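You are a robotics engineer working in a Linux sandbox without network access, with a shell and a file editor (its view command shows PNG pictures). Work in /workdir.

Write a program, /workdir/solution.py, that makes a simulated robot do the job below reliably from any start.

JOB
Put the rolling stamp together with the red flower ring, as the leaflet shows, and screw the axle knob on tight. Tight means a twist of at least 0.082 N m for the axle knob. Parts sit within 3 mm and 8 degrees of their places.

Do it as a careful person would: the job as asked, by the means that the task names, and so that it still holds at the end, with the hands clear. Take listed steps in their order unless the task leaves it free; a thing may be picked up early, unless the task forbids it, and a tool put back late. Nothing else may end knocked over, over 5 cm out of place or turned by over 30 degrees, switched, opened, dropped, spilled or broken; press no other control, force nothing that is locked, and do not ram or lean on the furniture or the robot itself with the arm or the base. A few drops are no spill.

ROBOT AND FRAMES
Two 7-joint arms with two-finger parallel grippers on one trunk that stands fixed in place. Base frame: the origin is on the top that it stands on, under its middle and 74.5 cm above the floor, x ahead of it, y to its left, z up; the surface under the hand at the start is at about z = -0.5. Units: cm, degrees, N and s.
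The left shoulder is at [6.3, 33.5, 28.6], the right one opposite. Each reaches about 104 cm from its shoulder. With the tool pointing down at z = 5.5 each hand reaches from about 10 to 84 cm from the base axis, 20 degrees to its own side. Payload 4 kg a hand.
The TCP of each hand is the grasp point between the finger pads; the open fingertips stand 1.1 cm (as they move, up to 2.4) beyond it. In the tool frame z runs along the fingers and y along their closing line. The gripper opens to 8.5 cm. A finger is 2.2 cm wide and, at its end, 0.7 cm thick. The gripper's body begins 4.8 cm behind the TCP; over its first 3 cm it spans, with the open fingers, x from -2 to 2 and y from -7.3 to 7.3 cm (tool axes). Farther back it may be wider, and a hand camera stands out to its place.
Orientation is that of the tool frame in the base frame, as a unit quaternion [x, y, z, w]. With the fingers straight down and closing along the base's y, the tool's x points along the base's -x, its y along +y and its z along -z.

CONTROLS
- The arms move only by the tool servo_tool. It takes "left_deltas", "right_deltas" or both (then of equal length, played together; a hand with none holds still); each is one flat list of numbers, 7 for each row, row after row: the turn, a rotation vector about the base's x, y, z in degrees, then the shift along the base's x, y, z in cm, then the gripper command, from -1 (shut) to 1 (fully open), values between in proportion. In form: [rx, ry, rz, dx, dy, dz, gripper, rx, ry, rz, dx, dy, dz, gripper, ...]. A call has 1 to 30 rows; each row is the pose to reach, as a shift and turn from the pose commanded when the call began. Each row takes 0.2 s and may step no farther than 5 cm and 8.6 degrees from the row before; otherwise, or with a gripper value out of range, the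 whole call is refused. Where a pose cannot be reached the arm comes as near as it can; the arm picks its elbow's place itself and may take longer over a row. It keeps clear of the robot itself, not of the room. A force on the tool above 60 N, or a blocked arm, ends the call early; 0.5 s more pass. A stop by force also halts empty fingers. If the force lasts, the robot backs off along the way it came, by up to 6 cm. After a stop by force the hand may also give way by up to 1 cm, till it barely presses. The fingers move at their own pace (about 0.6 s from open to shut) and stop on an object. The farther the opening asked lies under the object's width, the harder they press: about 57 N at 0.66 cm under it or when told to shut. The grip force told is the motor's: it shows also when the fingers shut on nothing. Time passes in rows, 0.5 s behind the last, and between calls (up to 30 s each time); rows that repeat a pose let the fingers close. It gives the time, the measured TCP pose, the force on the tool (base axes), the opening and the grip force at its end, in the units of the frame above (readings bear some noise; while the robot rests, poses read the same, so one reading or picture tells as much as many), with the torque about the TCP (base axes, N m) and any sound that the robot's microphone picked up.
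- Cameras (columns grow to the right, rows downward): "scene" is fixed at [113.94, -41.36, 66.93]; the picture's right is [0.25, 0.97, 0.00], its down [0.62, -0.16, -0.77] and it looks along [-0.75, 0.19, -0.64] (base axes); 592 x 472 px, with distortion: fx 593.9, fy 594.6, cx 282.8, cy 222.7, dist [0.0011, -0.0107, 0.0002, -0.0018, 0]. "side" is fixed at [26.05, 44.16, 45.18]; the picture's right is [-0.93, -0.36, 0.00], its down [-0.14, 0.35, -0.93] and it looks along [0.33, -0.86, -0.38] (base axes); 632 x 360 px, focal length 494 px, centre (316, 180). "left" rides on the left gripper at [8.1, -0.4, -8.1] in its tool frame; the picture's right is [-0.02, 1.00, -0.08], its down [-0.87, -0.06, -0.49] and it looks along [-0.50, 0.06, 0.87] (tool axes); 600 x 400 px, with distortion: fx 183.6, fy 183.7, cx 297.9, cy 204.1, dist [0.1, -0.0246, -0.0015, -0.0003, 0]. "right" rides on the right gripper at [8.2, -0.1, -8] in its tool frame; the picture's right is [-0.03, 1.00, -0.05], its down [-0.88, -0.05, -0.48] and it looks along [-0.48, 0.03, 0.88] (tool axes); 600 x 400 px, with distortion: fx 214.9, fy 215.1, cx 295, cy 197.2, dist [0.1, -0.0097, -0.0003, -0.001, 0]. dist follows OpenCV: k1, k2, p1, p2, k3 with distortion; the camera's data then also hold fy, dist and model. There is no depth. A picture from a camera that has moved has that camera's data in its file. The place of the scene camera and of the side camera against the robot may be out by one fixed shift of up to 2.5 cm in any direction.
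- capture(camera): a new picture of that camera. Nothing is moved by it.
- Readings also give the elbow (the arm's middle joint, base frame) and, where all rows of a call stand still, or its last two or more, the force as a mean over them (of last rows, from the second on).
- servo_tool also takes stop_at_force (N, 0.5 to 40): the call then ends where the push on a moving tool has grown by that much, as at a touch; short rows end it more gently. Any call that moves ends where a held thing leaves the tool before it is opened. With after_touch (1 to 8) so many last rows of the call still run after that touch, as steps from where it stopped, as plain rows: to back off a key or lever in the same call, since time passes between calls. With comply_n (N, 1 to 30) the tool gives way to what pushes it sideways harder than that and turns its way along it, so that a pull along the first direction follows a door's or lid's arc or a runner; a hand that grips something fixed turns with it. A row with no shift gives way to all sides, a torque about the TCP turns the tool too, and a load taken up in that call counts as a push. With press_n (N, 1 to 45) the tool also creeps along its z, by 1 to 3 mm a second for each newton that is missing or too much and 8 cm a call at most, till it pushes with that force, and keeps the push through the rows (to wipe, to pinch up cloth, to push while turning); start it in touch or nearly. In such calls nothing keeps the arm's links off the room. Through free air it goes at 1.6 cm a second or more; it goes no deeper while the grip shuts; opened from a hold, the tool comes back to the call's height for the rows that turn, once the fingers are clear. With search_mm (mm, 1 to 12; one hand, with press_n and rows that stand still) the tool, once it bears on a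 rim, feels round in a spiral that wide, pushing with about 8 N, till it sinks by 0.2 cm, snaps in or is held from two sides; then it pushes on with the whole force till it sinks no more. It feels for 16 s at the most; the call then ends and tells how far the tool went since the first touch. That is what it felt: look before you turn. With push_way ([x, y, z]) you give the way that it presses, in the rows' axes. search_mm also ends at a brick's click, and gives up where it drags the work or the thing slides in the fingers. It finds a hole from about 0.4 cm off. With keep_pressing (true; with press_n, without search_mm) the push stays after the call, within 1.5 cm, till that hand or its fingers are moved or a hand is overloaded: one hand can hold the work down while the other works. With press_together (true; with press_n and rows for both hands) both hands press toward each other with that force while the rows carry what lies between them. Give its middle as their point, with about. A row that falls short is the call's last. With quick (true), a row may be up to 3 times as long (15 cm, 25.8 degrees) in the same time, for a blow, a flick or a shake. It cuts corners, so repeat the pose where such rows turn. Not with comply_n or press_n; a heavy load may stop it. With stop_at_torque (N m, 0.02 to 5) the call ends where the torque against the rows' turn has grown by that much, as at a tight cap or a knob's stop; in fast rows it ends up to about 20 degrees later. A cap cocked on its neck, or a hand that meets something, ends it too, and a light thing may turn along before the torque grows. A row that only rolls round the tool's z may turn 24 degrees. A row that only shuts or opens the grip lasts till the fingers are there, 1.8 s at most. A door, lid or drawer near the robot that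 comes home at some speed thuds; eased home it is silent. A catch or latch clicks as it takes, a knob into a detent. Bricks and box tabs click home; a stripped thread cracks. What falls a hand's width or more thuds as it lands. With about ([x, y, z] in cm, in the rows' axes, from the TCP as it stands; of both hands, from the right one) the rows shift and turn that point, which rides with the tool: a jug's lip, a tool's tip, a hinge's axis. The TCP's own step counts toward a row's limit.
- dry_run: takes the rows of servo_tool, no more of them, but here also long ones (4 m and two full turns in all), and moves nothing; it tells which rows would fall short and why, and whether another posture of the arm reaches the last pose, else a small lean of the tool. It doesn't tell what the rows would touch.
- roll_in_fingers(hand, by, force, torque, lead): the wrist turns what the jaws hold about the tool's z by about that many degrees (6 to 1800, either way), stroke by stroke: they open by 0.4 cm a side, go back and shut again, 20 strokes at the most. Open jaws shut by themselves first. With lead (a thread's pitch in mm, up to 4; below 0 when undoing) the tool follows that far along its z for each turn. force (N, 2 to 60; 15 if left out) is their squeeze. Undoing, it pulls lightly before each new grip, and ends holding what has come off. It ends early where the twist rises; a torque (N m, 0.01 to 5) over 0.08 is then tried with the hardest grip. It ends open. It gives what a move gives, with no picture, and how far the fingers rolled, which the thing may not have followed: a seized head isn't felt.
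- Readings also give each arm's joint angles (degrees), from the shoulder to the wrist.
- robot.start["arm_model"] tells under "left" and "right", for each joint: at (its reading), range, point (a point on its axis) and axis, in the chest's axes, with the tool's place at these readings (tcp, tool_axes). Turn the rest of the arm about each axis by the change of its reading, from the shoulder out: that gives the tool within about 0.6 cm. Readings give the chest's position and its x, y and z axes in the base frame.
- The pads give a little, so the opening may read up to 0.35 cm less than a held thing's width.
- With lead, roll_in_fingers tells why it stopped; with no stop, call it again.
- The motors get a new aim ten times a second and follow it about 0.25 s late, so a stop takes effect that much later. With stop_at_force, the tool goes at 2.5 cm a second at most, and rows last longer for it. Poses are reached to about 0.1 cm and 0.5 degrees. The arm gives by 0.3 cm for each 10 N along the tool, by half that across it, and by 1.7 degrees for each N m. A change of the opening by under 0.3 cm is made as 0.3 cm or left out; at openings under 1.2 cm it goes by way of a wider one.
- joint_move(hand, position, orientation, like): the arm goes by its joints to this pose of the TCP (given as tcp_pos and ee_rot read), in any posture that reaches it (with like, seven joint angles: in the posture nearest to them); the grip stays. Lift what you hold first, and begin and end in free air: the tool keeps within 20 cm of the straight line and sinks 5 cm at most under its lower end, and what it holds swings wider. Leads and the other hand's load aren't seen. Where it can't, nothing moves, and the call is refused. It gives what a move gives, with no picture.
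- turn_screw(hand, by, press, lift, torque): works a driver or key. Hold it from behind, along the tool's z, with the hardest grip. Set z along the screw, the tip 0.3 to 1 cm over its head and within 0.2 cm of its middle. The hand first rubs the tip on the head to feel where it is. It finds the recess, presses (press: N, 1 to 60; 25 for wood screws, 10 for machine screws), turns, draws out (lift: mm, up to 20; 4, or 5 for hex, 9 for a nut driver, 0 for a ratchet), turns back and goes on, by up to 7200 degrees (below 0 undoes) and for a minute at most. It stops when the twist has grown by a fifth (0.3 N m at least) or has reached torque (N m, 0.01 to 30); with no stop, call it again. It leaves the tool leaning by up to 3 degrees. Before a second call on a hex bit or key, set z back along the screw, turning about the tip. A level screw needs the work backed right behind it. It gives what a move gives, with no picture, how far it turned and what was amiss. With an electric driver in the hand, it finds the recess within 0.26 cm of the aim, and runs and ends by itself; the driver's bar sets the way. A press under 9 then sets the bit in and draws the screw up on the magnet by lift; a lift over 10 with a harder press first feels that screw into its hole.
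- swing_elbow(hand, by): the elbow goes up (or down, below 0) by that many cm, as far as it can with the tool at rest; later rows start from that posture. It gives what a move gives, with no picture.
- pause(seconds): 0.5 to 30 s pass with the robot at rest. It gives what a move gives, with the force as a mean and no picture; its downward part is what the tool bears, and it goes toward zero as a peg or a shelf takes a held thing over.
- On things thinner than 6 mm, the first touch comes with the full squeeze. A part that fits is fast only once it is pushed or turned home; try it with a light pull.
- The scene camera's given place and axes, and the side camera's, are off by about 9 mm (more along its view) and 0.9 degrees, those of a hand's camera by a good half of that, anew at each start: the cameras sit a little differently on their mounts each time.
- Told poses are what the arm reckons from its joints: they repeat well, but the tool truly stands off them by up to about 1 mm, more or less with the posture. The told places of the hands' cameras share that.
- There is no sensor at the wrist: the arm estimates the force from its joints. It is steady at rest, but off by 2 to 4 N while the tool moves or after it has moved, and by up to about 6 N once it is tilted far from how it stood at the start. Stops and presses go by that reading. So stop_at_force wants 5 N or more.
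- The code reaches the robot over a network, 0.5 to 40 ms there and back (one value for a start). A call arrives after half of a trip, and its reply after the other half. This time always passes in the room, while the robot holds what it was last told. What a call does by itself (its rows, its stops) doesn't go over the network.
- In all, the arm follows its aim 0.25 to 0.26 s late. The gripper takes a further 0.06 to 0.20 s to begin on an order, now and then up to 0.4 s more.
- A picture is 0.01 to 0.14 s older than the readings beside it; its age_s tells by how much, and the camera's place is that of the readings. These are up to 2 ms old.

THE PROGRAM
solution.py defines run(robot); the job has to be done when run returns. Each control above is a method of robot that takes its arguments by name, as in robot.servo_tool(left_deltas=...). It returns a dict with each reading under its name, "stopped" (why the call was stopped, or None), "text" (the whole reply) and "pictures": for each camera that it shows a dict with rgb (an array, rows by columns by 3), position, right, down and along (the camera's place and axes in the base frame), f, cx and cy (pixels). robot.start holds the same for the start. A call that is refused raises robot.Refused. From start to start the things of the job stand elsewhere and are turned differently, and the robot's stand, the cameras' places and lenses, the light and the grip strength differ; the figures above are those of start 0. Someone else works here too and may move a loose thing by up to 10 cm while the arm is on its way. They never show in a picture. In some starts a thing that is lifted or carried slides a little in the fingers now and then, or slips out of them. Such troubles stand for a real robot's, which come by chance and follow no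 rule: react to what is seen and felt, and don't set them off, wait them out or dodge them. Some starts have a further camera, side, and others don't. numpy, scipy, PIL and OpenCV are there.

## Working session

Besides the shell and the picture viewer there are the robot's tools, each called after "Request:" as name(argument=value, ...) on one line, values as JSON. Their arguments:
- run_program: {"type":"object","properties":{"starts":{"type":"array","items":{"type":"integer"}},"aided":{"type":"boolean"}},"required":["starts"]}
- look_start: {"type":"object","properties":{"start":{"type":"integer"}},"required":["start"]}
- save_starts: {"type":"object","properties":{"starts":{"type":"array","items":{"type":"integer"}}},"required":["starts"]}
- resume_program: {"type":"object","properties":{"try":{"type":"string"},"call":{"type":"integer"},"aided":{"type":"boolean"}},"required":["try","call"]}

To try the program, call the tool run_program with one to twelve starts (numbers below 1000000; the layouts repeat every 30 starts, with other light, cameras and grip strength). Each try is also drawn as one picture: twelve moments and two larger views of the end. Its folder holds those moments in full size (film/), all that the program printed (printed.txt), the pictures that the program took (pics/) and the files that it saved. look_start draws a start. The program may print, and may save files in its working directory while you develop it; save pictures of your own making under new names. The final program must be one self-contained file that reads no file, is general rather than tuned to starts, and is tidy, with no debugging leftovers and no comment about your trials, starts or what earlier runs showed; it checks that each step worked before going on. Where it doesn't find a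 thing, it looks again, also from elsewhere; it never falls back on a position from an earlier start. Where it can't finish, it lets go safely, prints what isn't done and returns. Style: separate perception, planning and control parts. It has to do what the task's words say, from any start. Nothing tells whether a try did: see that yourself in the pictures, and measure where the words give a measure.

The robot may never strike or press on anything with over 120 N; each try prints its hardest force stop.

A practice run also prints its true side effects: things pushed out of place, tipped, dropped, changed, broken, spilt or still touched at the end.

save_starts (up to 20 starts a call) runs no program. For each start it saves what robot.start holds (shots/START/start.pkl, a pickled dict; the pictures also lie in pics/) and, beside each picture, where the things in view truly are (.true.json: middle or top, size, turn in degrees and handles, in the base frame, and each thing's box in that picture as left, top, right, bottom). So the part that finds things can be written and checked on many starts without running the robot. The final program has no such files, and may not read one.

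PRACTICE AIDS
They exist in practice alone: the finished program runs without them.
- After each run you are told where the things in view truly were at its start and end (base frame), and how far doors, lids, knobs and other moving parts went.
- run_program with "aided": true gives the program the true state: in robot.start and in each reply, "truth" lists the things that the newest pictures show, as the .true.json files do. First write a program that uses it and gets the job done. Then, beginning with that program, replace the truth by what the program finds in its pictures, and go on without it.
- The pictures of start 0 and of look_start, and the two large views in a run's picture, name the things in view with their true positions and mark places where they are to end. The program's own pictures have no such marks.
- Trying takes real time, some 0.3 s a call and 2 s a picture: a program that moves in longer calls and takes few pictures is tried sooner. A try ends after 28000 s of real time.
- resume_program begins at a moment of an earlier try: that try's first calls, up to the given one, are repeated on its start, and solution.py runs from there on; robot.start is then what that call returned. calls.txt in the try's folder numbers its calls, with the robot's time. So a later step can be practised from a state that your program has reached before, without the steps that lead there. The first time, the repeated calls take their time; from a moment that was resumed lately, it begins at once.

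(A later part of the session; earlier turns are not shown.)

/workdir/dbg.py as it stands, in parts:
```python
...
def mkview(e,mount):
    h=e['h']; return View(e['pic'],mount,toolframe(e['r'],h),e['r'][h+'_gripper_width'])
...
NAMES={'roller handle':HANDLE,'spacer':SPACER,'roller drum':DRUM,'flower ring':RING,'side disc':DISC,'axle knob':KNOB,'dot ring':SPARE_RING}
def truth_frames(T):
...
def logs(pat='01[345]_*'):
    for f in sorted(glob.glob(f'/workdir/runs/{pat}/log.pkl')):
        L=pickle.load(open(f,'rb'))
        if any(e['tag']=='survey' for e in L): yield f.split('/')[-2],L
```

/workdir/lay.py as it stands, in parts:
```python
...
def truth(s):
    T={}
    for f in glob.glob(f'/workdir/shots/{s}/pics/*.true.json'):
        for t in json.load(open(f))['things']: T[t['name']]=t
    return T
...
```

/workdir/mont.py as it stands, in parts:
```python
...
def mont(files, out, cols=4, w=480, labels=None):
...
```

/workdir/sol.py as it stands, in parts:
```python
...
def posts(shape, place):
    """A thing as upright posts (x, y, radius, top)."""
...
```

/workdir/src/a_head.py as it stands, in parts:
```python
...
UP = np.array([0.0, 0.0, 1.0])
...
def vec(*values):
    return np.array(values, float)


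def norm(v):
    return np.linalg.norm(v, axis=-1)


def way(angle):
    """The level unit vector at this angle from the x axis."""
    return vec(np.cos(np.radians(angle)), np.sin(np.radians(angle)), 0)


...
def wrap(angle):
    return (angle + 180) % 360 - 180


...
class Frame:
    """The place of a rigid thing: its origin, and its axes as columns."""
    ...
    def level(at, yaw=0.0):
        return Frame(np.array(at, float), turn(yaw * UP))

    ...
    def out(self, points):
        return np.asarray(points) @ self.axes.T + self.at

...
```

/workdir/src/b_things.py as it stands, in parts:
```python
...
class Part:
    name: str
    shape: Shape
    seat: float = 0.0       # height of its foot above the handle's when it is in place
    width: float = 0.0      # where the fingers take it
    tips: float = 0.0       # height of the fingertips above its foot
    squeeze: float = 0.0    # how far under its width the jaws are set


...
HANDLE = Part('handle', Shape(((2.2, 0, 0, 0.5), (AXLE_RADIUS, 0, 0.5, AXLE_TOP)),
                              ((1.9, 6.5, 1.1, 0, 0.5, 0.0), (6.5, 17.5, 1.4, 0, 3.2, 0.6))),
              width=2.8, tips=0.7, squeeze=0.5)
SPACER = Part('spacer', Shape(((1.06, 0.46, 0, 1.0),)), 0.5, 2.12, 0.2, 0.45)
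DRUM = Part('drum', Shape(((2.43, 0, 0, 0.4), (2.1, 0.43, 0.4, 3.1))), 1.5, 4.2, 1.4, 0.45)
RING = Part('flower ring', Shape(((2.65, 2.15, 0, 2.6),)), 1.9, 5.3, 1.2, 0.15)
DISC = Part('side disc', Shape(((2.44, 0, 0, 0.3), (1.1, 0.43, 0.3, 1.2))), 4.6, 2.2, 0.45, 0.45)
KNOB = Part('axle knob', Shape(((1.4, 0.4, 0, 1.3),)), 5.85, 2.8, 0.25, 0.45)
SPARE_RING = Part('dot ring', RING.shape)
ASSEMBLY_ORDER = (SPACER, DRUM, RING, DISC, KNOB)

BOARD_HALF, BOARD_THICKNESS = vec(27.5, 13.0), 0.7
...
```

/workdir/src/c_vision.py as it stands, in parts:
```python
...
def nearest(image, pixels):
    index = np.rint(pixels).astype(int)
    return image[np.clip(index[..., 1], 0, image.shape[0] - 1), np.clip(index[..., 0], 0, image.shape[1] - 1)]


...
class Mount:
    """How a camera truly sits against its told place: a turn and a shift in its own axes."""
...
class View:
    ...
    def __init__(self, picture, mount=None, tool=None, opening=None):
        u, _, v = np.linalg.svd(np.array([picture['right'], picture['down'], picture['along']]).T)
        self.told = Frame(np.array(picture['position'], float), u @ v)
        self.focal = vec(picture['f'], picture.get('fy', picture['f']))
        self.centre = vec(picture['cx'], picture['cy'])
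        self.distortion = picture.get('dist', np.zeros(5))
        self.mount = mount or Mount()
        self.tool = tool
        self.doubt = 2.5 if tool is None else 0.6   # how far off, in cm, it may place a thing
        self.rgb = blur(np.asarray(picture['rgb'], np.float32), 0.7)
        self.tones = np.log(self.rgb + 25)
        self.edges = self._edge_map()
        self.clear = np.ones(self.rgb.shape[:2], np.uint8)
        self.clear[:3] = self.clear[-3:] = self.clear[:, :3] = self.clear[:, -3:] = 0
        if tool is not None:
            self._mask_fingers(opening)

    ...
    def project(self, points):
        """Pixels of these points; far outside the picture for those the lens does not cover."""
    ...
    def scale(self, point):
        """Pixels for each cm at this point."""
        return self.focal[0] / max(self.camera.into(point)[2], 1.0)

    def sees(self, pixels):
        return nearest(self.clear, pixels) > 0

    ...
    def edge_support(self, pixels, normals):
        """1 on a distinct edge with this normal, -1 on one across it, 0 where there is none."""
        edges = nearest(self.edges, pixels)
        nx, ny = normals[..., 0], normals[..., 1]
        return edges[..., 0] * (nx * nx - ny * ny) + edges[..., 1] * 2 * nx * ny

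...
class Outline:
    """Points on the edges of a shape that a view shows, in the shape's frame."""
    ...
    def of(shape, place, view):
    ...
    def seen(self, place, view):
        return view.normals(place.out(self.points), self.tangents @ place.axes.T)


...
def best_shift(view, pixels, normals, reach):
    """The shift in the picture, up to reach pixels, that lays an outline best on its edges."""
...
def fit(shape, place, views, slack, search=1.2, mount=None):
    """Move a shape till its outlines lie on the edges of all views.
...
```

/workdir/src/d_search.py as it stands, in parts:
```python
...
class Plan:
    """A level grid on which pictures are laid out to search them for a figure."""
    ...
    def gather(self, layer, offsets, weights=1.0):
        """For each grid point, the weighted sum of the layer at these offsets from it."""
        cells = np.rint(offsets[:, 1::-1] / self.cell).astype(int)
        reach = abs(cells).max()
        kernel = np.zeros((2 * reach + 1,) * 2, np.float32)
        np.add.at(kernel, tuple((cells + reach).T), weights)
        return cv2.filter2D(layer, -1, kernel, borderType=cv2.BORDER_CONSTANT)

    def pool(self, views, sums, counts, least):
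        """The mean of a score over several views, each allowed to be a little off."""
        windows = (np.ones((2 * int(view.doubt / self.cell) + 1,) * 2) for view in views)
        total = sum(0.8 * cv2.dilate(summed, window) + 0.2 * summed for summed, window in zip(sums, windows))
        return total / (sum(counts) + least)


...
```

```bash
cd /workdir && cat dbg.py lay.py mont.py build.py; cat devlib.py | head -80
```

```text
import numpy as np, cv2, pickle
from sol import *
from mont import mont
def toolframe(r,h): return Frame(np.array(r[h+'_tcp_pos'],float),Rotation.from_quat(r[h+'_ee_rot']).as_matrix())
def mkview(e,mount):
    h=e['h']; return View(e['pic'],mount,toolframe(e['r'],h),e['r'][h+'_gripper_width'])
def draw(view,shape,place,half=55,k=4,mask=True):
    c=view.project(place.out(shape.height/2*UP)); 
    M=np.float32([[k,0,k*(half-c[0])],[0,k,k*(half-c[1])]])
    im=cv2.warpAffine(np.clip(view.rgb,0,255).astype(np.uint8)[...,::-1].copy(),M,(int(2*half*k),)*2,flags=cv2.INTER_CUBIC)
    im=(255*(im/255.)**0.7).astype(np.uint8)
    if mask:
        m=cv2.warpAffine(view.clear,M,(int(2*half*k),)*2); cs,_=cv2.findContours(m,cv2.RETR_LIST,cv2.CHAIN_APPROX_NONE); cv2.drawContours(im,cs,-1,(255,200,0),1)
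    p,n=Outline.of(shape,place,view).seen(place,view)
    for q in (p-c+half)*k: cv2.circle(im,(int(q[0]*4),int(q[1]*4)),4,(0,255,0),-1,cv2.LINE_AA,2)
    return im
NAMES={'roller handle':HANDLE,'spacer':SPACER,'roller drum':DRUM,'flower ring':RING,'side disc':DISC,'axle knob':KNOB,'dot ring':SPARE_RING}
def truth_frames(T):
    out={}
    for n,t in T.items():
        at=vec(*t['centre'][:2],t['foot_top_z'][0])
        if n=='roller handle': at=at-7.65*way(t['yaw'])
        if n=='project board': at[2]=t['foot_top_z'][1]
        if 'leaflet' in n: at=at-9.65*way(t['yaw']+90)
        out[n]=Frame.level(at,t['yaw'])
    return out
def resid(shape,pl,v):
    o=Outline.of(shape,pl,v); p,n=o.seen(pl,v); f,w=find_edges(v,p,n,2.0); r=((f-p)*n).sum(1)
    return least_squares(lambda q:w*(n@q[:2]+q[2]-r),[0,0,0],loss='cauchy',f_scale=0.3).x
import glob
def logs(pat='01[345]_*'):
    for f in sorted(glob.glob(f'/workdir/runs/{pat}/log.pkl')):
        L=pickle.load(open(f,'rb'))
        if any(e['tag']=='survey' for e in L): yield f.split('/')[-2],L
import json, glob, numpy as np, pickle
def truth(s):
    T={}
    for f in glob.glob(f'/workdir/shots/{s}/pics/*.true.json'):
        for t in json.load(open(f))['things']: T[t['name']]=t
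    return T
def start(s): return pickle.load(open(f'/workdir/shots/{s}/start.pkl','rb'))
import sys, cv2, numpy as np
def mont(files, out, cols=4, w=480, labels=None):
    ims=[]
    for i,f in enumerate(files):
        im=cv2.imread(f) if isinstance(f,str) else f
        if im is None: im=np.zeros((300,400,3),np.uint8)
        im=cv2.resize(im,(w,int(im.shape[0]*w/im.shape[1])),interpolation=cv2.INTER_AREA if w<im.shape[1] else cv2.INTER_CUBIC)
        if labels: cv2.putText(im,str(labels[i]),(5,20),0,0.7,(255,0,255),2)
        ims.append(im)
    h=max(i.shape[0] for i in ims)
    rows=(len(ims)+cols-1)//cols
    M=np.zeros((rows*h,cols*w,3),np.uint8)
    for i,im in enumerate(ims):
        M[(i//cols)*h:(i//cols)*h+im.shape[0],(i%cols)*w:(i%cols+1)*w]=im
    cv2.imwrite(out,M)
import glob,sys
def source(upto='z'):
    return ''.join(open(f).read() for f in sorted(glob.glob('/workdir/src/[a-z]_*.py')) if f.split('/')[-1][0]<=upto)
if __name__=='__main__':
    s=source()
    if len(sys.argv)>1: s+=''.join('\n\n'+open('/workdir/'+a).read() for a in sys.argv[1:])
    open('/workdir/solution.py','w').write(s); open('/workdir/sol.py','w').write(source())
import numpy as np, pickle
from scipy.spatial.transform import Rotation as Rot
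def down(yaw, tilt=0):
    return Rot.from_euler('z', yaw, degrees=True)*Rot.from_euler('y', -tilt, degrees=True)*Rot.from_quat([1,0,0,0])
class Dev:
    def __init__(s, robot, h):
        s.robot=robot; s.h=h; s.r=robot.start; s.log=[]; s.sync(); s.g=1.0
        s.truth={t['name']:t for t in robot.start.get('truth',[])}
    def sync(s):
        s.p=np.array(s.r[s.h+'_tcp_pos']); s.R=Rot.from_quat(s.r[s.h+'_ee_rot'])
    def upd(s,r):
        for t in r.get('truth',[]): s.truth[t['name']]=t
    def show(s,tag=''):
        r=s.r;h=s.h
        print(tag,'t',r['clock'],'p',r[h+'_tcp_pos'],'F',r[h+'_force'],'T',r[h+'_torque'],'w',r[h+'_gripper_width'],r[h+'_gripper_force'],'q',r[h+'_joint angles'],r['stopped'])
    def extra(s):
        std=('clock','left_','right_','chest','left joints','right joints')
        print('   ',[l for l in s.r['text'].split('\n') if not l.startswith(std)])
    def move(s,p=None,R=None,g=None,step=4,rstep=8,hold=0,**kw):
        p=s.p if p is None else np.array(p,float); R=s.R if R is None else R
        if g is not None: s.g=g
        rv=(R*s.R.inv()).as_rotvec(degrees=True); d=p-s.p
        n=int(max(np.linalg.norm(rv)/rstep,np.linalg.norm(d)/step))+1
        rows=[]
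        for i in list(range(1,n+1))+[n]*hold: rows+=[*(rv*i/n),*(d*i/n),s.g]
        s.r=s.robot.servo_tool(**{s.h+'_deltas':[float(x) for x in rows]},**kw); s.upd(s.r)
        s.p,s.R=p,R
        if s.r['stopped'] or 'press_n' in kw or np.linalg.norm(np.array(s.r[s.h+'_tcp_pos'])-p)>0.5: s.sync(); s.show('resync'); s.extra()
        return s.r
    def jump(s,p,R,like=(0,20,0,90,0,70,0)):
        s.r=s.robot.joint_move(hand=s.h,position=[float(x) for x in p],orientation=list(R.as_quat()),like=list(like)); s.upd(s.r)
        s.p,s.R=np.array(p,float),R
    def snap(s,tag,cam=None):
        cam=cam or s.h
        r=s.robot.capture(camera=cam); s.upd(r)
        e=dict(tag=tag,pic=r['pictures'][cam],r={k:v for k,v in s.r.items() if k not in('pictures','truth')},truth=dict(s.truth),h=s.h,cmd=(s.p.copy(),s.R.as_quat()))
        s.log.append(e); return e
    def save(s): pickle.dump(s.log,open('log.pkl','wb'))
    def axle(s):
        t=s.truth['roller handle']; a=np.radians(t['yaw'])
        return np.array(t['centre'][:2])-7.65*np.array([np.cos(a),np.sin(a)])
```

View /workdir/start0/pics/000_scene.png

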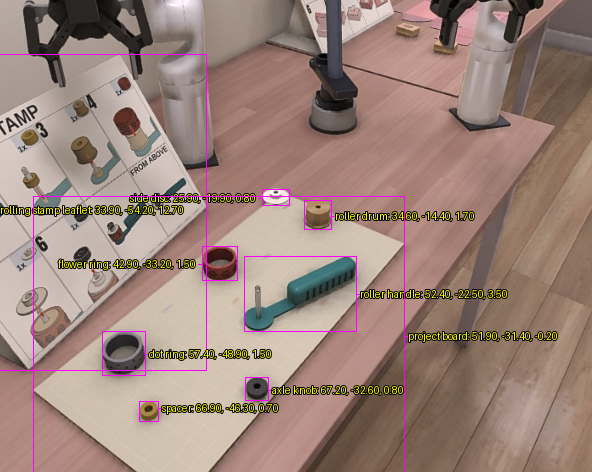

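```bash
cd /workdir && cat > t1.py <<'EOF'
from dbg import *
ims=[];lab=[]
for name,L in list(logs())[:4]:
    for e in L:
        if e['tag'] in('survey',): ims.append(np.asarray(e['pic']['rgb'],np.uint8)[...,::-1].copy()); lab.append(name[4:])
mont(ims[:16],'v/a.png',4,480,lab)
print([ (n,[e['tag'] for e in L].count('survey')) for n,L in logs()])
EOF
python t1.py
```

```text
[('013_start0', 4), ('013_start3', 4), ('014_start31', 4), ('014_start34', 4), ('014_start35', 4), ('014_start36', 4), ('014_start37', 4), ('014_start38', 4), ('014_start39', 4), ('014_start40', 4), ('014_start41', 4), ('014_start42', 4), ('014_start43', 4), ('015_start44', 4), ('015_start45', 4), ('015_start46', 4), ('015_start48', 4), ('015_start49', 4), ('015_start50', 4), ('015_start51', 4), ('015_start52', 4), ('015_start53', 4), ('015_start54', 4), ('015_start55', 4)]
```

View /workdir/v/a.png

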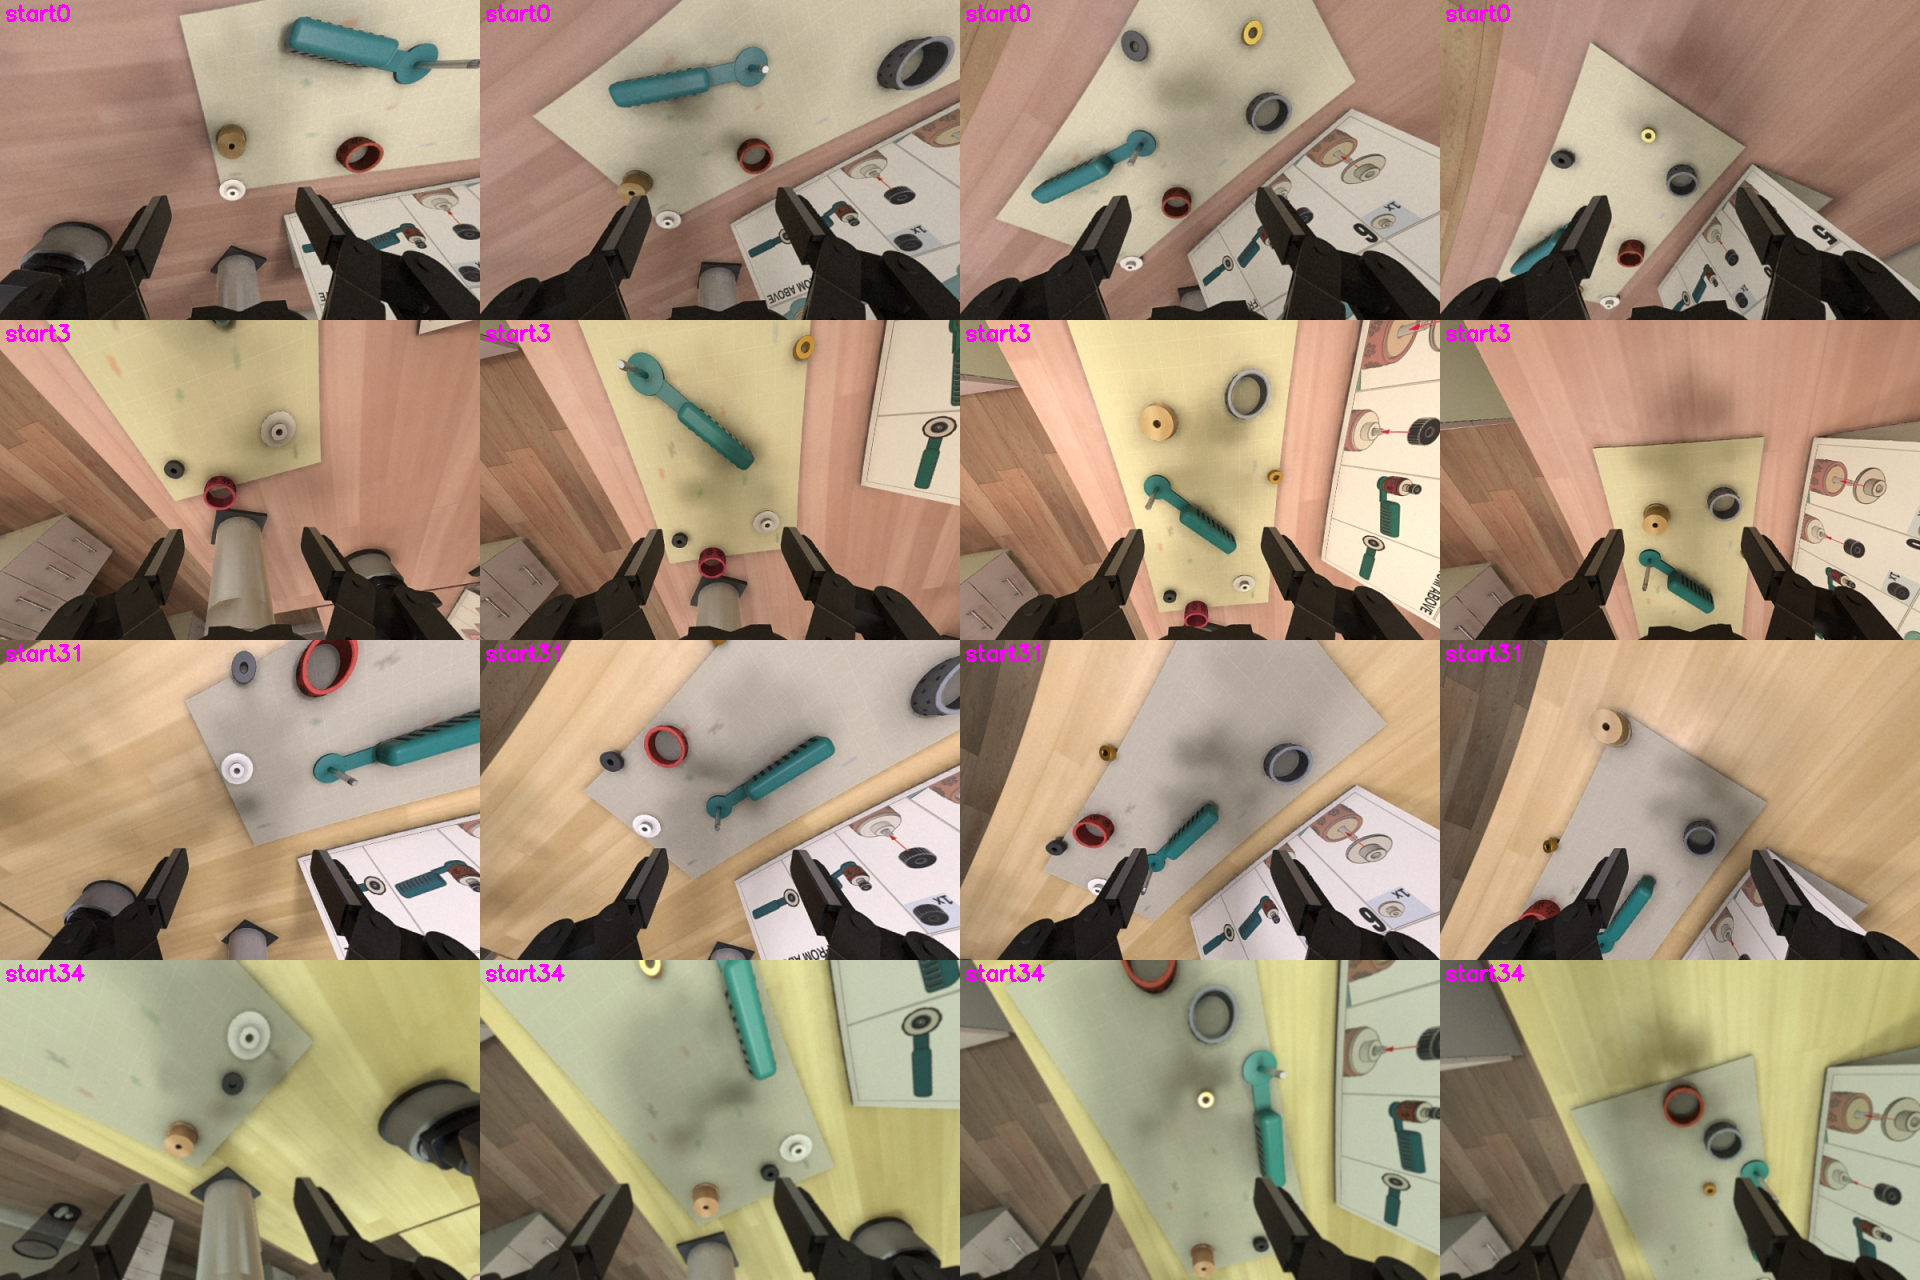

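```bash
cd /workdir && python build.py dev_collect.py && cat > t2.py <<'EOF'
from dbg import *
import collections, lay
D=collections.defaultdict(list)
def face(shape):
    P=[]
    for r,b,z0,z1 in shape.tubes[-1:] if not shape.bars else shape.tubes[:1]:
        b=max(b,0.4)
        for f in (0.35,0.65):
            P+=[(b+(r-b)*f)*way(a)+z1*UP for a in range(0,360,20)]
    return np.array(P)
for name,L in logs():
    for e in L:
        if e['tag']!='survey': continue
        v=mkview(e,Mount()); F=truth_frames(e['truth'])
        for n,part in NAMES.items():
            if n not in F: continue
            pl=F[n]; sh=part.shape
            px,nr=Outline.of(sh,pl,v).seen(pl,v)
            if v.sees(px).mean()<0.8: continue
            d=best_shift(v,px,nr,1.2*v.scale(pl.at))
            sup=(v.edge_support(px+d,nr)*v.sees(px+d)).mean()
            c=np.median(nearest(v.tones,v.project(pl.out(face(sh)))+d),0)
            ring=np.array([(sh.radius+1.5)*way(a) for a in range(0,360,20)])
            b=np.median(nearest(v.tones,v.project(pl.out(ring))+d),0)
            D[n].append([sup,c[0]-c[1],c[2]-c[1],c.mean(),c.mean()-b.mean(),v.scale(pl.at),norm(d)/v.scale(pl.at)])
np.set_printoptions(precision=2,suppress=True,linewidth=150)
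for n,a in D.items():
    a=np.array(a); print(n,len(a))
    g=a[a[:,0]>0.4]
    print(' sup',np.percentile(a[:,0],[0,5,25,50,95]))
    for k,t in enumerate(['r-g','b-g','lum','rel','scale','shift']): print('   ',t,np.percentile(g[:,k+1],[0,3,25,50,75,97,100]))
EOF
python t2.py
```

```text
roller handle 57
 sup [0.38 0.48 0.57 0.63 0.74]
    r-g [-0.74 -0.68 -0.55 -0.47 -0.37 -0.25 -0.19]
    b-g [-0.19 -0.14 -0.09 -0.03  0.02  0.1   0.11]
    lum [4.3  4.53 4.68 4.78 4.91 5.08 5.16]
    rel [-0.66 -0.63 -0.52 -0.45 -0.39 -0.24 -0.23]
    scale [ 4.99  5.38  6.68  7.59  8.77  9.97 10.66]
    shift [0.   0.   0.33 0.52 0.73 1.19 1.42]
roller drum 51
 sup [0.32 0.51 0.59 0.66 0.78]
    r-g [0.02 0.04 0.1  0.14 0.18 0.22 0.24]
    b-g [-0.44 -0.4  -0.33 -0.29 -0.24 -0.17 -0.15]
    lum [4.83 4.88 5.13 5.2  5.29 5.45 5.48]
    rel [-0.37 -0.11 -0.05 -0.02  0.02  0.11  0.17]
    scale [ 5.02  5.22  6.58  7.26  8.23  9.56 10.16]
    shift [0.   0.06 0.3  0.58 0.77 0.96 1.06]
flower ring 65
 sup [0.47 0.55 0.68 0.78 0.91]
    r-g [0.34 0.42 0.46 0.51 0.59 0.67 0.69]
    b-g [-0.35 -0.35 -0.2  -0.15 -0.1   0.06  0.07]
    lum [4.32 4.58 4.72 4.82 4.89 5.03 5.07]
    rel [-0.86 -0.51 -0.43 -0.37 -0.31 -0.23  0.3 ]
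    scale [ 3.95  4.67  6.47  7.15  8.19  9.66 10.18]
    shift [0.12 0.14 0.32 0.53 0.79 1.23 1.29]
side disc 61
 sup [0.28 0.51 0.62 0.67 0.83]
    r-g [-0.08 -0.08 -0.02  0.02  0.06  0.08  0.09]
    b-g [-0.22 -0.15 -0.1  -0.05 -0.03  0.01  0.01]
    lum [5.08 5.14 5.34 5.46 5.52 5.63 5.63]
    rel [-0.16  0.01  0.14  0.21  0.25  0.45  0.51]
    scale [ 4.01  4.47  6.    7.02  7.93 10.25 10.64]
    shift [0.   0.15 0.38 0.63 0.88 1.14 1.22]
dot ring 53
 sup [0.39 0.53 0.66 0.73 0.85]
    r-g [-0.1  -0.08 -0.04 -0.02  0.04  0.05  0.05]
    b-g [-0.13 -0.13 -0.07 -0.03  0.01  0.05  0.06]
    lum [4.69 4.73 4.98 5.05 5.1  5.27 5.31]
    rel [-0.26 -0.26 -0.18 -0.13 -0.09 -0.04 -0.  ]
    scale [ 6.38  6.51  7.28  8.06  8.69 10.17 10.52]
    shift [0.11 0.14 0.34 0.49 0.84 1.32 1.39]
spacer 51
 sup [0.29 0.56 0.79 0.85 0.94]
    r-g [-0.03 -0.01  0.1   0.16  0.22  0.3   0.34]
    b-g [-0.89 -0.77 -0.61 -0.54 -0.42 -0.22 -0.19]
    lum [4.51 4.57 4.95 5.08 5.35 5.52 5.55]
    rel [-0.83 -0.75 -0.42 -0.2   0.06  0.27  0.43]
    scale [ 5.13  5.7   7.1   8.01  8.86 10.17 10.43]
    shift [0.   0.11 0.31 0.5  0.7  1.19 1.28]
axle knob 62
 sup [0.48 0.56 0.68 0.72 0.84]
    r-g [-0.08 -0.07 -0.04 -0.    0.03  0.06  0.07]
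    b-g [-0.15 -0.14 -0.06 -0.02  0.01  0.05  0.06]
    lum [4.21 4.26 4.39 4.49 4.62 4.82 4.92]
    rel [-1.01 -0.94 -0.83 -0.77 -0.69 -0.42 -0.42]
    scale [ 4.32  4.79  6.    6.89  8.12  9.93 10.31]
    shift [0.   0.15 0.39 0.56 0.75 1.1  1.31]
```

```bash
cd /workdir && python - <<'EOF'
import re
s=open('src/b_things.py').read()
s=s.replace("""    shape: Shape
    seat: float = 0.0 ""","""    shape: Shape
    tint: tuple             # of its top: log red and log blue over green, and log brightness
    seat: float = 0.0 """)
s=s.replace("""              width=2.8, tips=0.7, squeeze=0.5)""","""              (-0.47, -0.04, 4.8), width=2.8, tips=0.7, squeeze=0.5)""")
s=s.replace("1.0),)), 0.5,","1.0),)), (0.16, -0.52, 5.1), 0.5,")
s=s.replace("3.1))), 1.5,","3.1))), (0.14, -0.29, 5.2), 1.5,")
s=s.replace("2.6),)), 1.9,","2.6),)), (0.53, -0.15, 4.8), 1.9,")
s=s.replace("1.2))), 4.6,","1.2))), (0.02, -0.06, 5.45), 4.6,")
s=s.replace("1.3),)), 5.85,","1.3),)), (0.0, -0.03, 4.5), 5.85,")
s=s.replace("Part('dot ring', RING.shape)","Part('dot ring', RING.shape, (0.0, -0.03, 5.0))")
s=s.replace("ASSEMBLY_ORDER = (SPACER, DRUM, RING, DISC, KNOB)","ASSEMBLY_ORDER = (SPACER, DRUM, RING, DISC, KNOB)\nTINT_SPREAD = vec(0.16, 0.24, 0.42)")
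open('src/b_things.py','w').write(s)
s=open('src/d_search.py').read()
s+='''

def likeness(part, tones):
    """How like the part's colour these tones are, from 0 to 1."""
    red, green, blue = np.moveaxis(tones, -1, 0)
    tints = np.stack([red - green, blue - green, (red + green + blue) / 3], -1)
    return (1 / (1 + (norm((tints - part.tint) / TINT_SPREAD) / 1.4) ** 4)).astype(np.float32)


def circle(radius, count=48):
    angles = np.linspace(0, 2 * np.pi, count, endpoint=False)
    return radius * np.stack([np.cos(angles), np.sin(angles), 0 * angles], -1)


def part_map(plan, view, part):
    """For each grid point: how well the view shows the part standing there, and how much of it."""
    rims = [(r, top) for *radii, _, top in part.shape.tubes for r in radii if r > 0]
    length = 48 * sum(r for r, _ in rims)
    edges = seen = 0
    for radius, top in rims:
        straight_on, diagonal, clear = plan.edges(view, top)
        (x, y, _), offsets = circle(1.0).T, circle(radius)
        edges += (plan.gather(straight_on, offsets, x * x - y * y)
                  + plan.gather(diagonal, offsets, 2 * x * y)) * radius / length
        seen += plan.gather(clear, offsets) * radius / length
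    radius, bore, _, top = part.shape.tubes[0 if part is HANDLE else -1]
    face = np.vstack([circle(r) for r in np.linspace(max(bore, 0.4), radius, 4)[1:3]])
    colour = cv2.remap(likeness(part, view.tones), plan.pixels(view, top), None, cv2.INTER_LINEAR)
    return np.maximum(edges, 0) * plan.gather(colour, face) / len(face), seen


def handle_yaw(foot, views):
    """The way from the axle to the grip."""
    along = np.array([(x, y, 0.5 if x < 6.5 else 3.0) for x in np.arange(3, 17, 0.5) for y in (-0.5, 0.5)])
    yaws = np.arange(0, 360, 2.0)
    points = np.array([Frame.level(foot, yaw).out(along) for yaw in yaws])
    pixels = [view.project(points) for view in views]
    score = sum((likeness(HANDLE, nearest(view.tones, p)) * view.sees(p)).sum(1) for view, p in zip(views, pixels))
    return yaws[sum(np.roll(score, k) for k in (-2, -1, 0, 1, 2)).argmax()]


def find_parts(parts, plan, views, taken=()):
    """The likeliest place of each part on the plan, with its score; no two share a place.

    taken: posts (x, y, radius, top) of things that are known to stand there.
    """
    maps = {part: [part_map(plan, view, part) for view in views] for part in parts}
    scores = {part: plan.pool(views, *zip(*layers), least=0.5) for part, layers in maps.items()}
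    found = {}
    while scores:
        for part, (x, y, radius, _) in itertools.product(scores, taken):
            scores[part][norm(plan.points[..., :2] - (x, y)) < radius + part.shape.radius - 1.0] = 0
        part = max(scores, key=lambda part: scores[part].max())
        score = scores.pop(part)
        foot = plan.points.reshape(-1, 3)[score.argmax()]
        place = Frame.level(foot, handle_yaw(foot, views) if part is HANDLE else 0.0)
        found[part], taken = (place, score.max()), posts(part.shape, place)
    return found
'''
open('src/d_search.py','w').write(s)
s=open('src/c_vision.py').read()
s=s.replace("2.5 if tool is None else 0.6 ","2.5 if tool is None else 0.9 ")
open('src/c_vision.py','w').write(s)
EOF
python build.py dev_collect.py && cat > t3.py <<'EOF'
from dbg import *
import time, lay
for name,L in logs():
    S=[e for e in L if e['tag']=='survey']; m=Mount(); V=[mkview(e,m) for e in S]
    T=dict(lay.truth(int(name.split('start')[1])%30)); T.update(S[-1]['truth']); F=truth_frames(T)
    b=F['project board']; b=Frame.level((*b.at[:2],0),b.yaw)
    t=time.time(); plan=Plan(b,BOARD_HALF+10,0.15)
    R=find_parts(list(NAMES.values()),plan,V)
    out=[]
    for n,p in NAMES.items():
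        pl,s=R[p]; out.append('%s %.1f/%.2f'%(p.name[:4],norm((pl.at-F[n].at)[:2]),s)+(' y%.0f'%wrap(pl.yaw-F[n].yaw) if p is HANDLE else ''))
    print(name[4:],' | '.join(out),'%.1fs'%(time.time()-t))
EOF
python t3.py
```

```text
start0 hand 0.0/0.33 y1 | spac 0.1/0.52 | drum 0.2/0.34 | flow 0.4/0.59 | side 1.1/0.57 | axle 0.4/0.52 | dot  0.3/0.53 2.6s
start3 hand 0.4/0.32 y0 | spac 0.5/0.42 | drum 0.2/0.38 | flow 0.3/0.32 | side 0.3/0.35 | axle 0.4/0.52 | dot  0.3/0.49 2.4s
start31 hand 0.7/0.38 y-1 | spac 0.5/0.16 | drum 0.6/0.31 | flow 0.8/0.45 | side 0.8/0.60 | axle 0.7/0.55 | dot  0.6/0.50 2.5s
start34 hand 0.3/0.41 y-0 | spac 0.5/0.37 | drum 0.3/0.44 | flow 0.4/0.50 | side 0.4/0.63 | axle 1.0/0.63 | dot  0.4/0.57 2.4s
start35 hand 0.6/0.35 y-2 | spac 0.5/0.38 | drum 0.7/0.39 | flow 0.3/0.53 | side 0.5/0.61 | axle 0.6/0.53 | dot  0.2/0.56 2.5s
start36 hand 0.1/0.43 y0 | spac 0.1/0.50 | drum 0.0/0.41 | flow 0.1/0.67 | side 0.3/0.58 | axle 0.3/0.50 | dot  0.3/0.51 2.4s
start37 hand 0.7/0.44 y-1 | spac 1.4/0.49 | drum 0.7/0.41 | flow 0.7/0.58 | side 0.8/0.51 | axle 0.7/0.55 | dot  0.8/0.52 2.6s
start38 hand 0.2/0.27 y1 | spac 0.1/0.53 | drum 0.4/0.34 | flow 0.3/0.46 | side 0.0/0.52 | axle 0.2/0.50 | dot  0.3/0.51 2.4s
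start39 hand 0.5/0.36 y-1 | spac 0.8/0.53 | drum 0.6/0.30 | flow 1.1/0.57 | side 0.6/0.57 | axle 1.1/0.58 | dot  0.6/0.49 2.4s
start40 hand 0.4/0.29 y0 | spac 0.6/0.50 | drum 0.6/0.30 | flow 0.6/0.44 | side 0.7/0.49 | axle 1.1/0.40 | dot  0.5/0.36 2.4s
start41 hand 0.4/0.34 y2 | spac 0.3/0.38 | drum 0.1/0.35 | flow 0.3/0.59 | side 0.1/0.56 | axle 0.2/0.53 | dot  0.2/0.48 2.4s
start42 hand 0.8/0.41 y-2 | spac 1.0/0.49 | drum 1.0/0.36 | flow 0.9/0.58 | side 0.8/0.48 | axle 1.0/0.61 | dot  0.8/0.46 2.6s
start43 hand 1.1/0.33 y-1 | spac 1.2/0.53 | drum 1.1/0.33 | flow 0.9/0.42 | side 1.7/0.50 | axle 1.0/0.44 | dot  0.9/0.47 2.5s
start44 hand 1.0/0.27 y1 | spac 0.9/0.51 | drum 1.1/0.25 | flow 1.1/0.47 | side 1.1/0.45 | axle 0.8/0.60 | dot  0.9/0.42 2.6s
start45 hand 0.6/0.30 y-1 | spac 0.3/0.48 | drum 0.5/0.39 | flow 0.5/0.54 | side 0.6/0.65 | axle 1.2/0.44 | dot  0.2/0.56 2.5s
start46 hand 0.2/0.44 y0 | spac 0.4/0.39 | drum 0.4/0.39 | flow 0.4/0.48 | side 0.5/0.39 | axle 0.8/0.60 | dot  0.4/0.53 2.7s
start48 hand 0.6/0.35 y-2 | spac 0.7/0.45 | drum 0.7/0.32 | flow 0.4/0.54 | side 0.4/0.50 | axle 0.7/0.57 | dot  0.7/0.51 2.5s
start49 hand 0.5/0.37 y-1 | spac 0.6/0.58 | drum 0.9/0.36 | flow 0.4/0.57 | side 1.4/0.40 | axle 0.6/0.50 | dot  0.5/0.49 2.5s
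start50 hand 0.2/0.39 y-1 | spac 0.2/0.58 | drum 0.3/0.49 | flow 0.2/0.53 | side 0.0/0.43 | axle 0.3/0.60 | dot  0.3/0.61 2.4s
start51 hand 0.5/0.35 y1 | spac 0.6/0.49 | drum 0.6/0.43 | flow 0.7/0.59 | side 0.6/0.45 | axle 0.6/0.61 | dot  0.8/0.62 2.3s
start52 hand 0.4/0.28 y0 | spac 1.0/0.21 | drum 0.7/0.36 | flow 1.0/0.43 | side 1.9/0.36 | axle 1.0/0.47 | dot  0.4/0.41 2.5s
start53 hand 0.5/0.40 y-1 | spac 0.7/0.50 | drum 0.8/0.35 | flow 0.9/0.42 | side 0.3/0.44 | axle 0.6/0.61 | dot  0.3/0.44 2.5s
start54 hand 0.6/0.31 y-1 | spac 0.8/0.50 | drum 0.8/0.38 | flow 0.6/0.61 | side 0.9/0.64 | axle 0.7/0.62 | dot  0.7/0.65 2.5s
start55 hand 0.4/0.34 y1 | spac 0.4/0.42 | drum 0.4/0.35 | flow 0.5/0.64 | side 0.4/0.61 | axle 0.3/0.55 | dot  0.4/0.51 2.4s
```

```bash
cd /workdir && cat > t4.py <<'EOF'
from dbg import *
import time, lay
for name,L in logs():
    S=[e for e in L if e['tag']=='survey']; m=Mount(); V=[mkview(e,m) for e in S]
    T=dict(lay.truth(int(name.split('start')[1])%30)); T.update(S[-1]['truth']); F=truth_frames(T)
    b=F['project board']; b=Frame.level((*b.at[:2],0),b.yaw)
    t=time.time(); plan=Plan(b,BOARD_HALF+12,0.15)
    taken=[p for n,q in NAMES.items() for p in posts(q.shape,F[n])]
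    taken=[(x,y,r+1.5,t) for x,y,r,t in taken]
    out=[]
    for n,p in NAMES.items():
        pl,s=find_parts([p],plan,V,taken)[p]; 
        s1=max(find_parts([p],plan,[v],taken)[p][1] for v in V[1:3])
        out.append('%s %.2f %.2f'%(p.name[:4],s,s1))
    print(name[4:],' | '.join(out))
EOF
python t4.py
```

```text
start0 hand 0.04 0.08 | spac 0.09 0.12 | drum 0.13 0.14 | flow 0.04 0.04 | side 0.17 0.19 | axle 0.10 0.17 | dot  0.18 0.18
start3 hand 0.04 0.04 | spac 0.11 0.14 | drum 0.14 0.12 | flow 0.05 0.05 | side 0.25 0.22 | axle 0.16 0.18 | dot  0.15 0.14
start31 hand 0.01 0.02 | spac 0.10 0.11 | drum 0.13 0.15 | flow 0.04 0.04 | side 0.16 0.22 | axle 0.14 0.17 | dot  0.17 0.14
start34 hand 0.01 0.04 | spac 0.15 0.15 | drum 0.16 0.10 | flow 0.02 0.01 | side 0.21 0.18 | axle 0.25 0.21 | dot  0.21 0.18
start35 hand 0.01 0.02 | spac 0.08 0.07 | drum 0.18 0.15 | flow 0.07 0.08 | side 0.17 0.15 | axle 0.19 0.18 | dot  0.19 0.19
start36 hand 0.00 0.01 | spac 0.21 0.18 | drum 0.13 0.17 | flow 0.03 0.03 | side 0.14 0.14 | axle 0.22 0.21 | dot  0.20 0.20
start37 hand 0.01 0.01 | spac 0.20 0.17 | drum 0.11 0.12 | flow 0.01 0.01 | side 0.15 0.12 | axle 0.22 0.21 | dot  0.20 0.20
start38 hand 0.01 0.01 | spac 0.07 0.08 | drum 0.16 0.15 | flow 0.02 0.01 | side 0.26 0.27 | axle 0.10 0.17 | dot  0.20 0.17
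start39 hand 0.05 0.12 | spac 0.11 0.09 | drum 0.16 0.26 | flow 0.02 0.02 | side 0.19 0.16 | axle 0.11 0.18 | dot  0.15 0.12
start40 hand 0.06 0.09 | spac 0.12 0.14 | drum 0.12 0.14 | flow 0.03 0.02 | side 0.17 0.17 | axle 0.13 0.19 | dot  0.18 0.18
start41 hand 0.05 0.10 | spac 0.11 0.11 | drum 0.13 0.22 | flow 0.02 0.04 | side 0.21 0.21 | axle 0.15 0.17 | dot  0.25 0.26
start42 hand 0.07 0.08 | spac 0.08 0.09 | drum 0.19 0.24 | flow 0.04 0.03 | side 0.16 0.16 | axle 0.19 0.24 | dot  0.18 0.17
start43 hand 0.06 0.12 | spac 0.18 0.11 | drum 0.10 0.11 | flow 0.01 0.01 | side 0.17 0.16 | axle 0.22 0.19 | dot  0.14 0.15
start44 hand 0.04 0.02 | spac 0.13 0.10 | drum 0.11 0.11 | flow 0.01 0.01 | side 0.18 0.14 | axle 0.20 0.20 | dot  0.17 0.17
start45 hand 0.01 0.01 | spac 0.14 0.17 | drum 0.16 0.18 | flow 0.05 0.05 | side 0.16 0.14 | axle 0.10 0.16 | dot  0.13 0.12
start46 hand 0.01 0.01 | spac 0.22 0.20 | drum 0.17 0.18 | flow 0.01 0.02 | side 0.20 0.15 | axle 0.07 0.18 | dot  0.19 0.16
start48 hand 0.01 0.01 | spac 0.05 0.05 | drum 0.09 0.11 | flow 0.04 0.03 | side 0.17 0.16 | axle 0.14 0.19 | dot  0.17 0.14
start49 hand 0.03 0.01 | spac 0.17 0.19 | drum 0.12 0.18 | flow 0.02 0.01 | side 0.11 0.13 | axle 0.24 0.19 | dot  0.19 0.16
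start50 hand 0.05 0.04 | spac 0.20 0.28 | drum 0.16 0.24 | flow 0.04 0.05 | side 0.17 0.22 | axle 0.16 0.15 | dot  0.20 0.18
start51 hand 0.05 0.04 | spac 0.09 0.15 | drum 0.15 0.18 | flow 0.01 0.01 | side 0.21 0.16 | axle 0.11 0.20 | dot  0.24 0.26
start52 hand 0.01 0.01 | spac 0.08 0.15 | drum 0.12 0.14 | flow 0.03 0.04 | side 0.24 0.15 | axle 0.22 0.24 | dot  0.18 0.18
start53 hand 0.05 0.05 | spac 0.09 0.10 | drum 0.12 0.21 | flow 0.01 0.01 | side 0.16 0.22 | axle 0.23 0.22 | dot  0.21 0.18
start54 hand 0.03 0.02 | spac 0.10 0.11 | drum 0.19 0.20 | flow 0.10 0.10 | side 0.18 0.18 | axle 0.13 0.17 | dot  0.19 0.17
start55 hand 0.02 0.02 | spac 0.07 0.08 | drum 0.12 0.19 | flow 0.02 0.03 | side 0.15 0.15 | axle 0.19 0.20 | dot  0.15 0.22
```

```bash
cd /workdir && cat > t5.py <<'EOF'
from dbg import *
import time, lay, sys, collections
def top_face(part):
    radius, bore, _, top = part.shape.tubes[0 if part is HANDLE else -1]
    return np.vstack([circle(r) for r in np.linspace(max(bore, 0.4), radius, 4)[1:3]])+top*UP
def verify(part,place,view):
    place,s=fit(part.shape,place,[view],(1,1,0.3,*( [1,1,3] if part is HANDLE else [12,12,0.01])),search=1.0)
    return place,s,np.median(likeness(part,nearest(view.tones,view.project(place.out(top_face(part))))))
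R=collections.defaultdict(list)
for name,L in list(logs())[int(sys.argv[1])::2]:
    S=[e for e in L if e['tag']=='survey']; m=Mount(); V=[mkview(e,m) for e in S]
    T=dict(lay.truth(int(name.split('start')[1])%30)); T.update(S[-1]['truth']); F=truth_frames(T)
    b=F['project board']; b=Frame.level((*b.at[:2],0),b.yaw)
    t=time.time(); plan=Plan(b,BOARD_HALF+12,0.15)
    for n,p in NAMES.items():
        maps=[part_map(plan,v,p) for v in V]
        score=plan.pool(V,*zip(*maps),least=0.5)
        for k in range(3):
            i=score.argmax(); foot=plan.points.reshape(-1,3)[i]; near=norm(plan.points-foot)<1.5
            vi=np.argmax([mm[0][near].max() for mm in maps]); foot=plan.points[near][maps[vi][0][near].argmax()]
            d=score.max(); score[norm(plan.points-foot)<3]=0
            pl,s,c=verify(p,Frame.level(foot,handle_yaw(foot,V) if p is HANDLE else 0),V[vi])
            who=[q for q in NAMES if norm((pl.at-F[q].at)[:2])<2.2]
            R[n].append((who[0] if who else '-',round(d,2),round(s,2),round(float(c),2),round(pl.tilt),name[9:]))
pickle.dump(R,open(f'/tmp/r{sys.argv[1]}.pkl','wb'))
EOF
export OMP_NUM_THREADS=1 OPENBLAS_NUM_THREADS=1; time (python t5.py 0 & python t5.py 1; wait); python - <<'EOF'
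import pickle
A=[pickle.load(open(f'/tmp/r{i}.pkl','rb')) for i in (0,1)]
for n in A[0]:
    r=A[0][n]+A[1][n]; r=[(a,float(b),float(c),d,e,f) for a,b,c,d,e,f in r]
    print(n); print('  true worst',sorted([x for x in r if x[0]==n],key=lambda x:x[2]*x[3])[:4])
    print('  false best',sorted([x for x in r if x[0]=='-'],key=lambda x:-x[2]*x[3])[:3])
    print('  other best',sorted([x for x in r if x[0] not in('-',n)],key=lambda x:-x[2]*x[3])[:3])
EOF
```

```text
roller handle
  true worst [('roller handle', 0.3400000035762787, 0.62, 0.79, 1, '51'), ('roller handle', 0.2800000011920929, 0.68, 0.78, 1, '38'), ('roller handle', 0.27000001072883606, 0.64, 0.87, 1, '40'), ('roller handle', 0.3400000035762787, 0.7, 0.91, 0, '41')]
  false best [('-', 0.17000000178813934, 0.4, 0.99, 1, '36'), ('-', 0.14000000059604645, 0.4, 0.89, 0, '49'), ('-', 0.15000000596046448, 0.41, 0.84, 1, '37')]
  other best []
spacer
  true worst [('spacer', 0.1599999964237213, 0.61, 0.33, 14, '31'), ('spacer', 0.20000000298023224, 0.83, 0.45, 8, '52'), ('spacer', 0.38999998569488525, 0.94, 0.56, 4, '46'), ('spacer', 0.4699999988079071, 0.82, 0.89, 3, '37')]
  false best [('-', 0.18000000715255737, 0.32, 0.76, 4, '46'), ('-', 0.15000000596046448, 0.36, 0.67, 2, '34'), ('-', 0.18000000715255737, 0.21, 1.0, 2, '36')]
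  other best [('roller drum', 0.14000000059604645, 0.28, 0.92, 5, '3'), ('side disc', 0.11999999731779099, 0.8, 0.32, 3, '3'), ('roller drum', 0.1599999964237213, 0.31, 0.78, 2, '45')]
roller drum
  true worst [('roller drum', 0.36000001430511475, 0.74, 0.83, 2, '0'), ('roller drum', 0.11999999731779099, 0.79, 0.8, 2, '43'), ('roller drum', 0.3400000035762787, 0.66, 0.96, 1, '55'), ('roller drum', 0.3100000023841858, 0.65, 0.98, 0, '48')]
  false best [('-', 0.1599999964237213, 0.34, 0.96, 11, '39'), ('-', 0.18000000715255737, 0.33, 0.93, 3, '35'), ('-', 0.14000000059604645, 0.36, 0.84, 5, '0')]
  other best [('dot ring', 0.23000000417232513, 0.7, 0.95, 2, '3'), ('dot ring', 0.2800000011920929, 0.69, 0.86, 7, '36'), ('side disc', 0.36000001430511475, 0.77, 0.76, 1, '45')]
flower ring
  true worst [('flower ring', 0.029999999329447746, 0.63, 0.08, 8, '34'), ('flower ring', 0.029999999329447746, 0.51, 0.1, 1, '44'), ('flower ring', 0.03999999910593033, 0.43, 0.14, 2, '55'), ('flower ring', 0.029999999329447746, 0.31, 0.23, 7, '31')]
  false best [('-', 0.10000000149011612, 0.55, 0.41, 6, '54'), ('-', 0.05999999865889549, 0.31, 0.47, 1, '48'), ('-', 0.07000000029802322, 0.51, 0.26, 5, '35')]
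  other best [('roller drum', 0.03999999910593033, 0.67, 0.07, 8, '35'), ('roller drum', 0.029999999329447746, 0.4, 0.08, 4, '49'), ('roller drum', 0.019999999552965164, 0.41, 0.07, 2, '44')]
side disc
  true worst [('side disc', 0.36000001430511475, 0.68, 1.0, 1, '52'), ('side disc', 0.5099999904632568, 0.69, 1.0, 1, '48'), ('side disc', 0.3400000035762787, 0.72, 1.0, 1, '3'), ('side disc', 0.5099999904632568, 0.8, 0.93, 2, '37')]
  false best [('-', 0.25999999046325684, 0.54, 0.99, 11, '38'), ('-', 0.1599999964237213, 0.51, 1.0, 11, '31'), ('-', 0.23999999463558197, 0.51, 0.98, 8, '52')]
  other best [('dot ring', 0.2199999988079071, 0.6, 0.76, 13, '39'), ('flower ring', 0.18000000715255737, 0.53, 0.82, 14, '48'), ('dot ring', 0.23999999463558197, 0.6, 0.72, 6, '36')]
axle knob
  true worst [('axle knob', 0.47999998927116394, 0.6, 1.0, 3, '52'), ('axle knob', 0.3700000047683716, 0.66, 0.98, 2, '40'), ('axle knob', 0.5099999904632568, 0.68, 1.0, 7, '38'), ('axle knob', 0.4399999976158142, 0.71, 0.98, 4, '45')]
  false best [('-', 0.2199999988079071, 0.28, 0.99, 10, '36'), ('-', 0.20999999344348907, 0.26, 0.99, 2, '36'), ('-', 0.1599999964237213, 0.25, 0.95, 3, '3')]
  other best [('dot ring', 0.25999999046325684, 0.48, 0.99, 7, '52'), ('dot ring', 0.27000001072883606, 0.46, 0.94, 4, '54'), ('dot ring', 0.2800000011920929, 0.43, 1.0, 1, '31')]
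dot ring
  true worst [('dot ring', 0.5299999713897705, 0.73, 0.99, 1, '37'), ('dot ring', 0.47999998927116394, 0.76, 0.96, 1, '43'), ('dot ring', 0.4000000059604645, 0.74, 1.0, 1, '52'), ('dot ring', 0.44999998807907104, 0.75, 1.0, 0, '42')]
  false best [('-', 0.23000000417232513, 0.47, 0.96, 2, '35'), ('-', 0.3400000035762787, 0.46, 0.93, 1, '37'), ('-', 0.18000000715255737, 0.4, 0.99, 3, '44')]
  other best [('side disc', 0.3400000035762787, 0.63, 0.97, 5, '34'), ('roller drum', 0.27000001072883606, 0.59, 0.98, 3, '38'), ('roller handle', 0.27000001072883606, 0.61, 0.87, 13, '46')]
real	0m45.375s
user	1m28.081s
sys	0m0.797s
```

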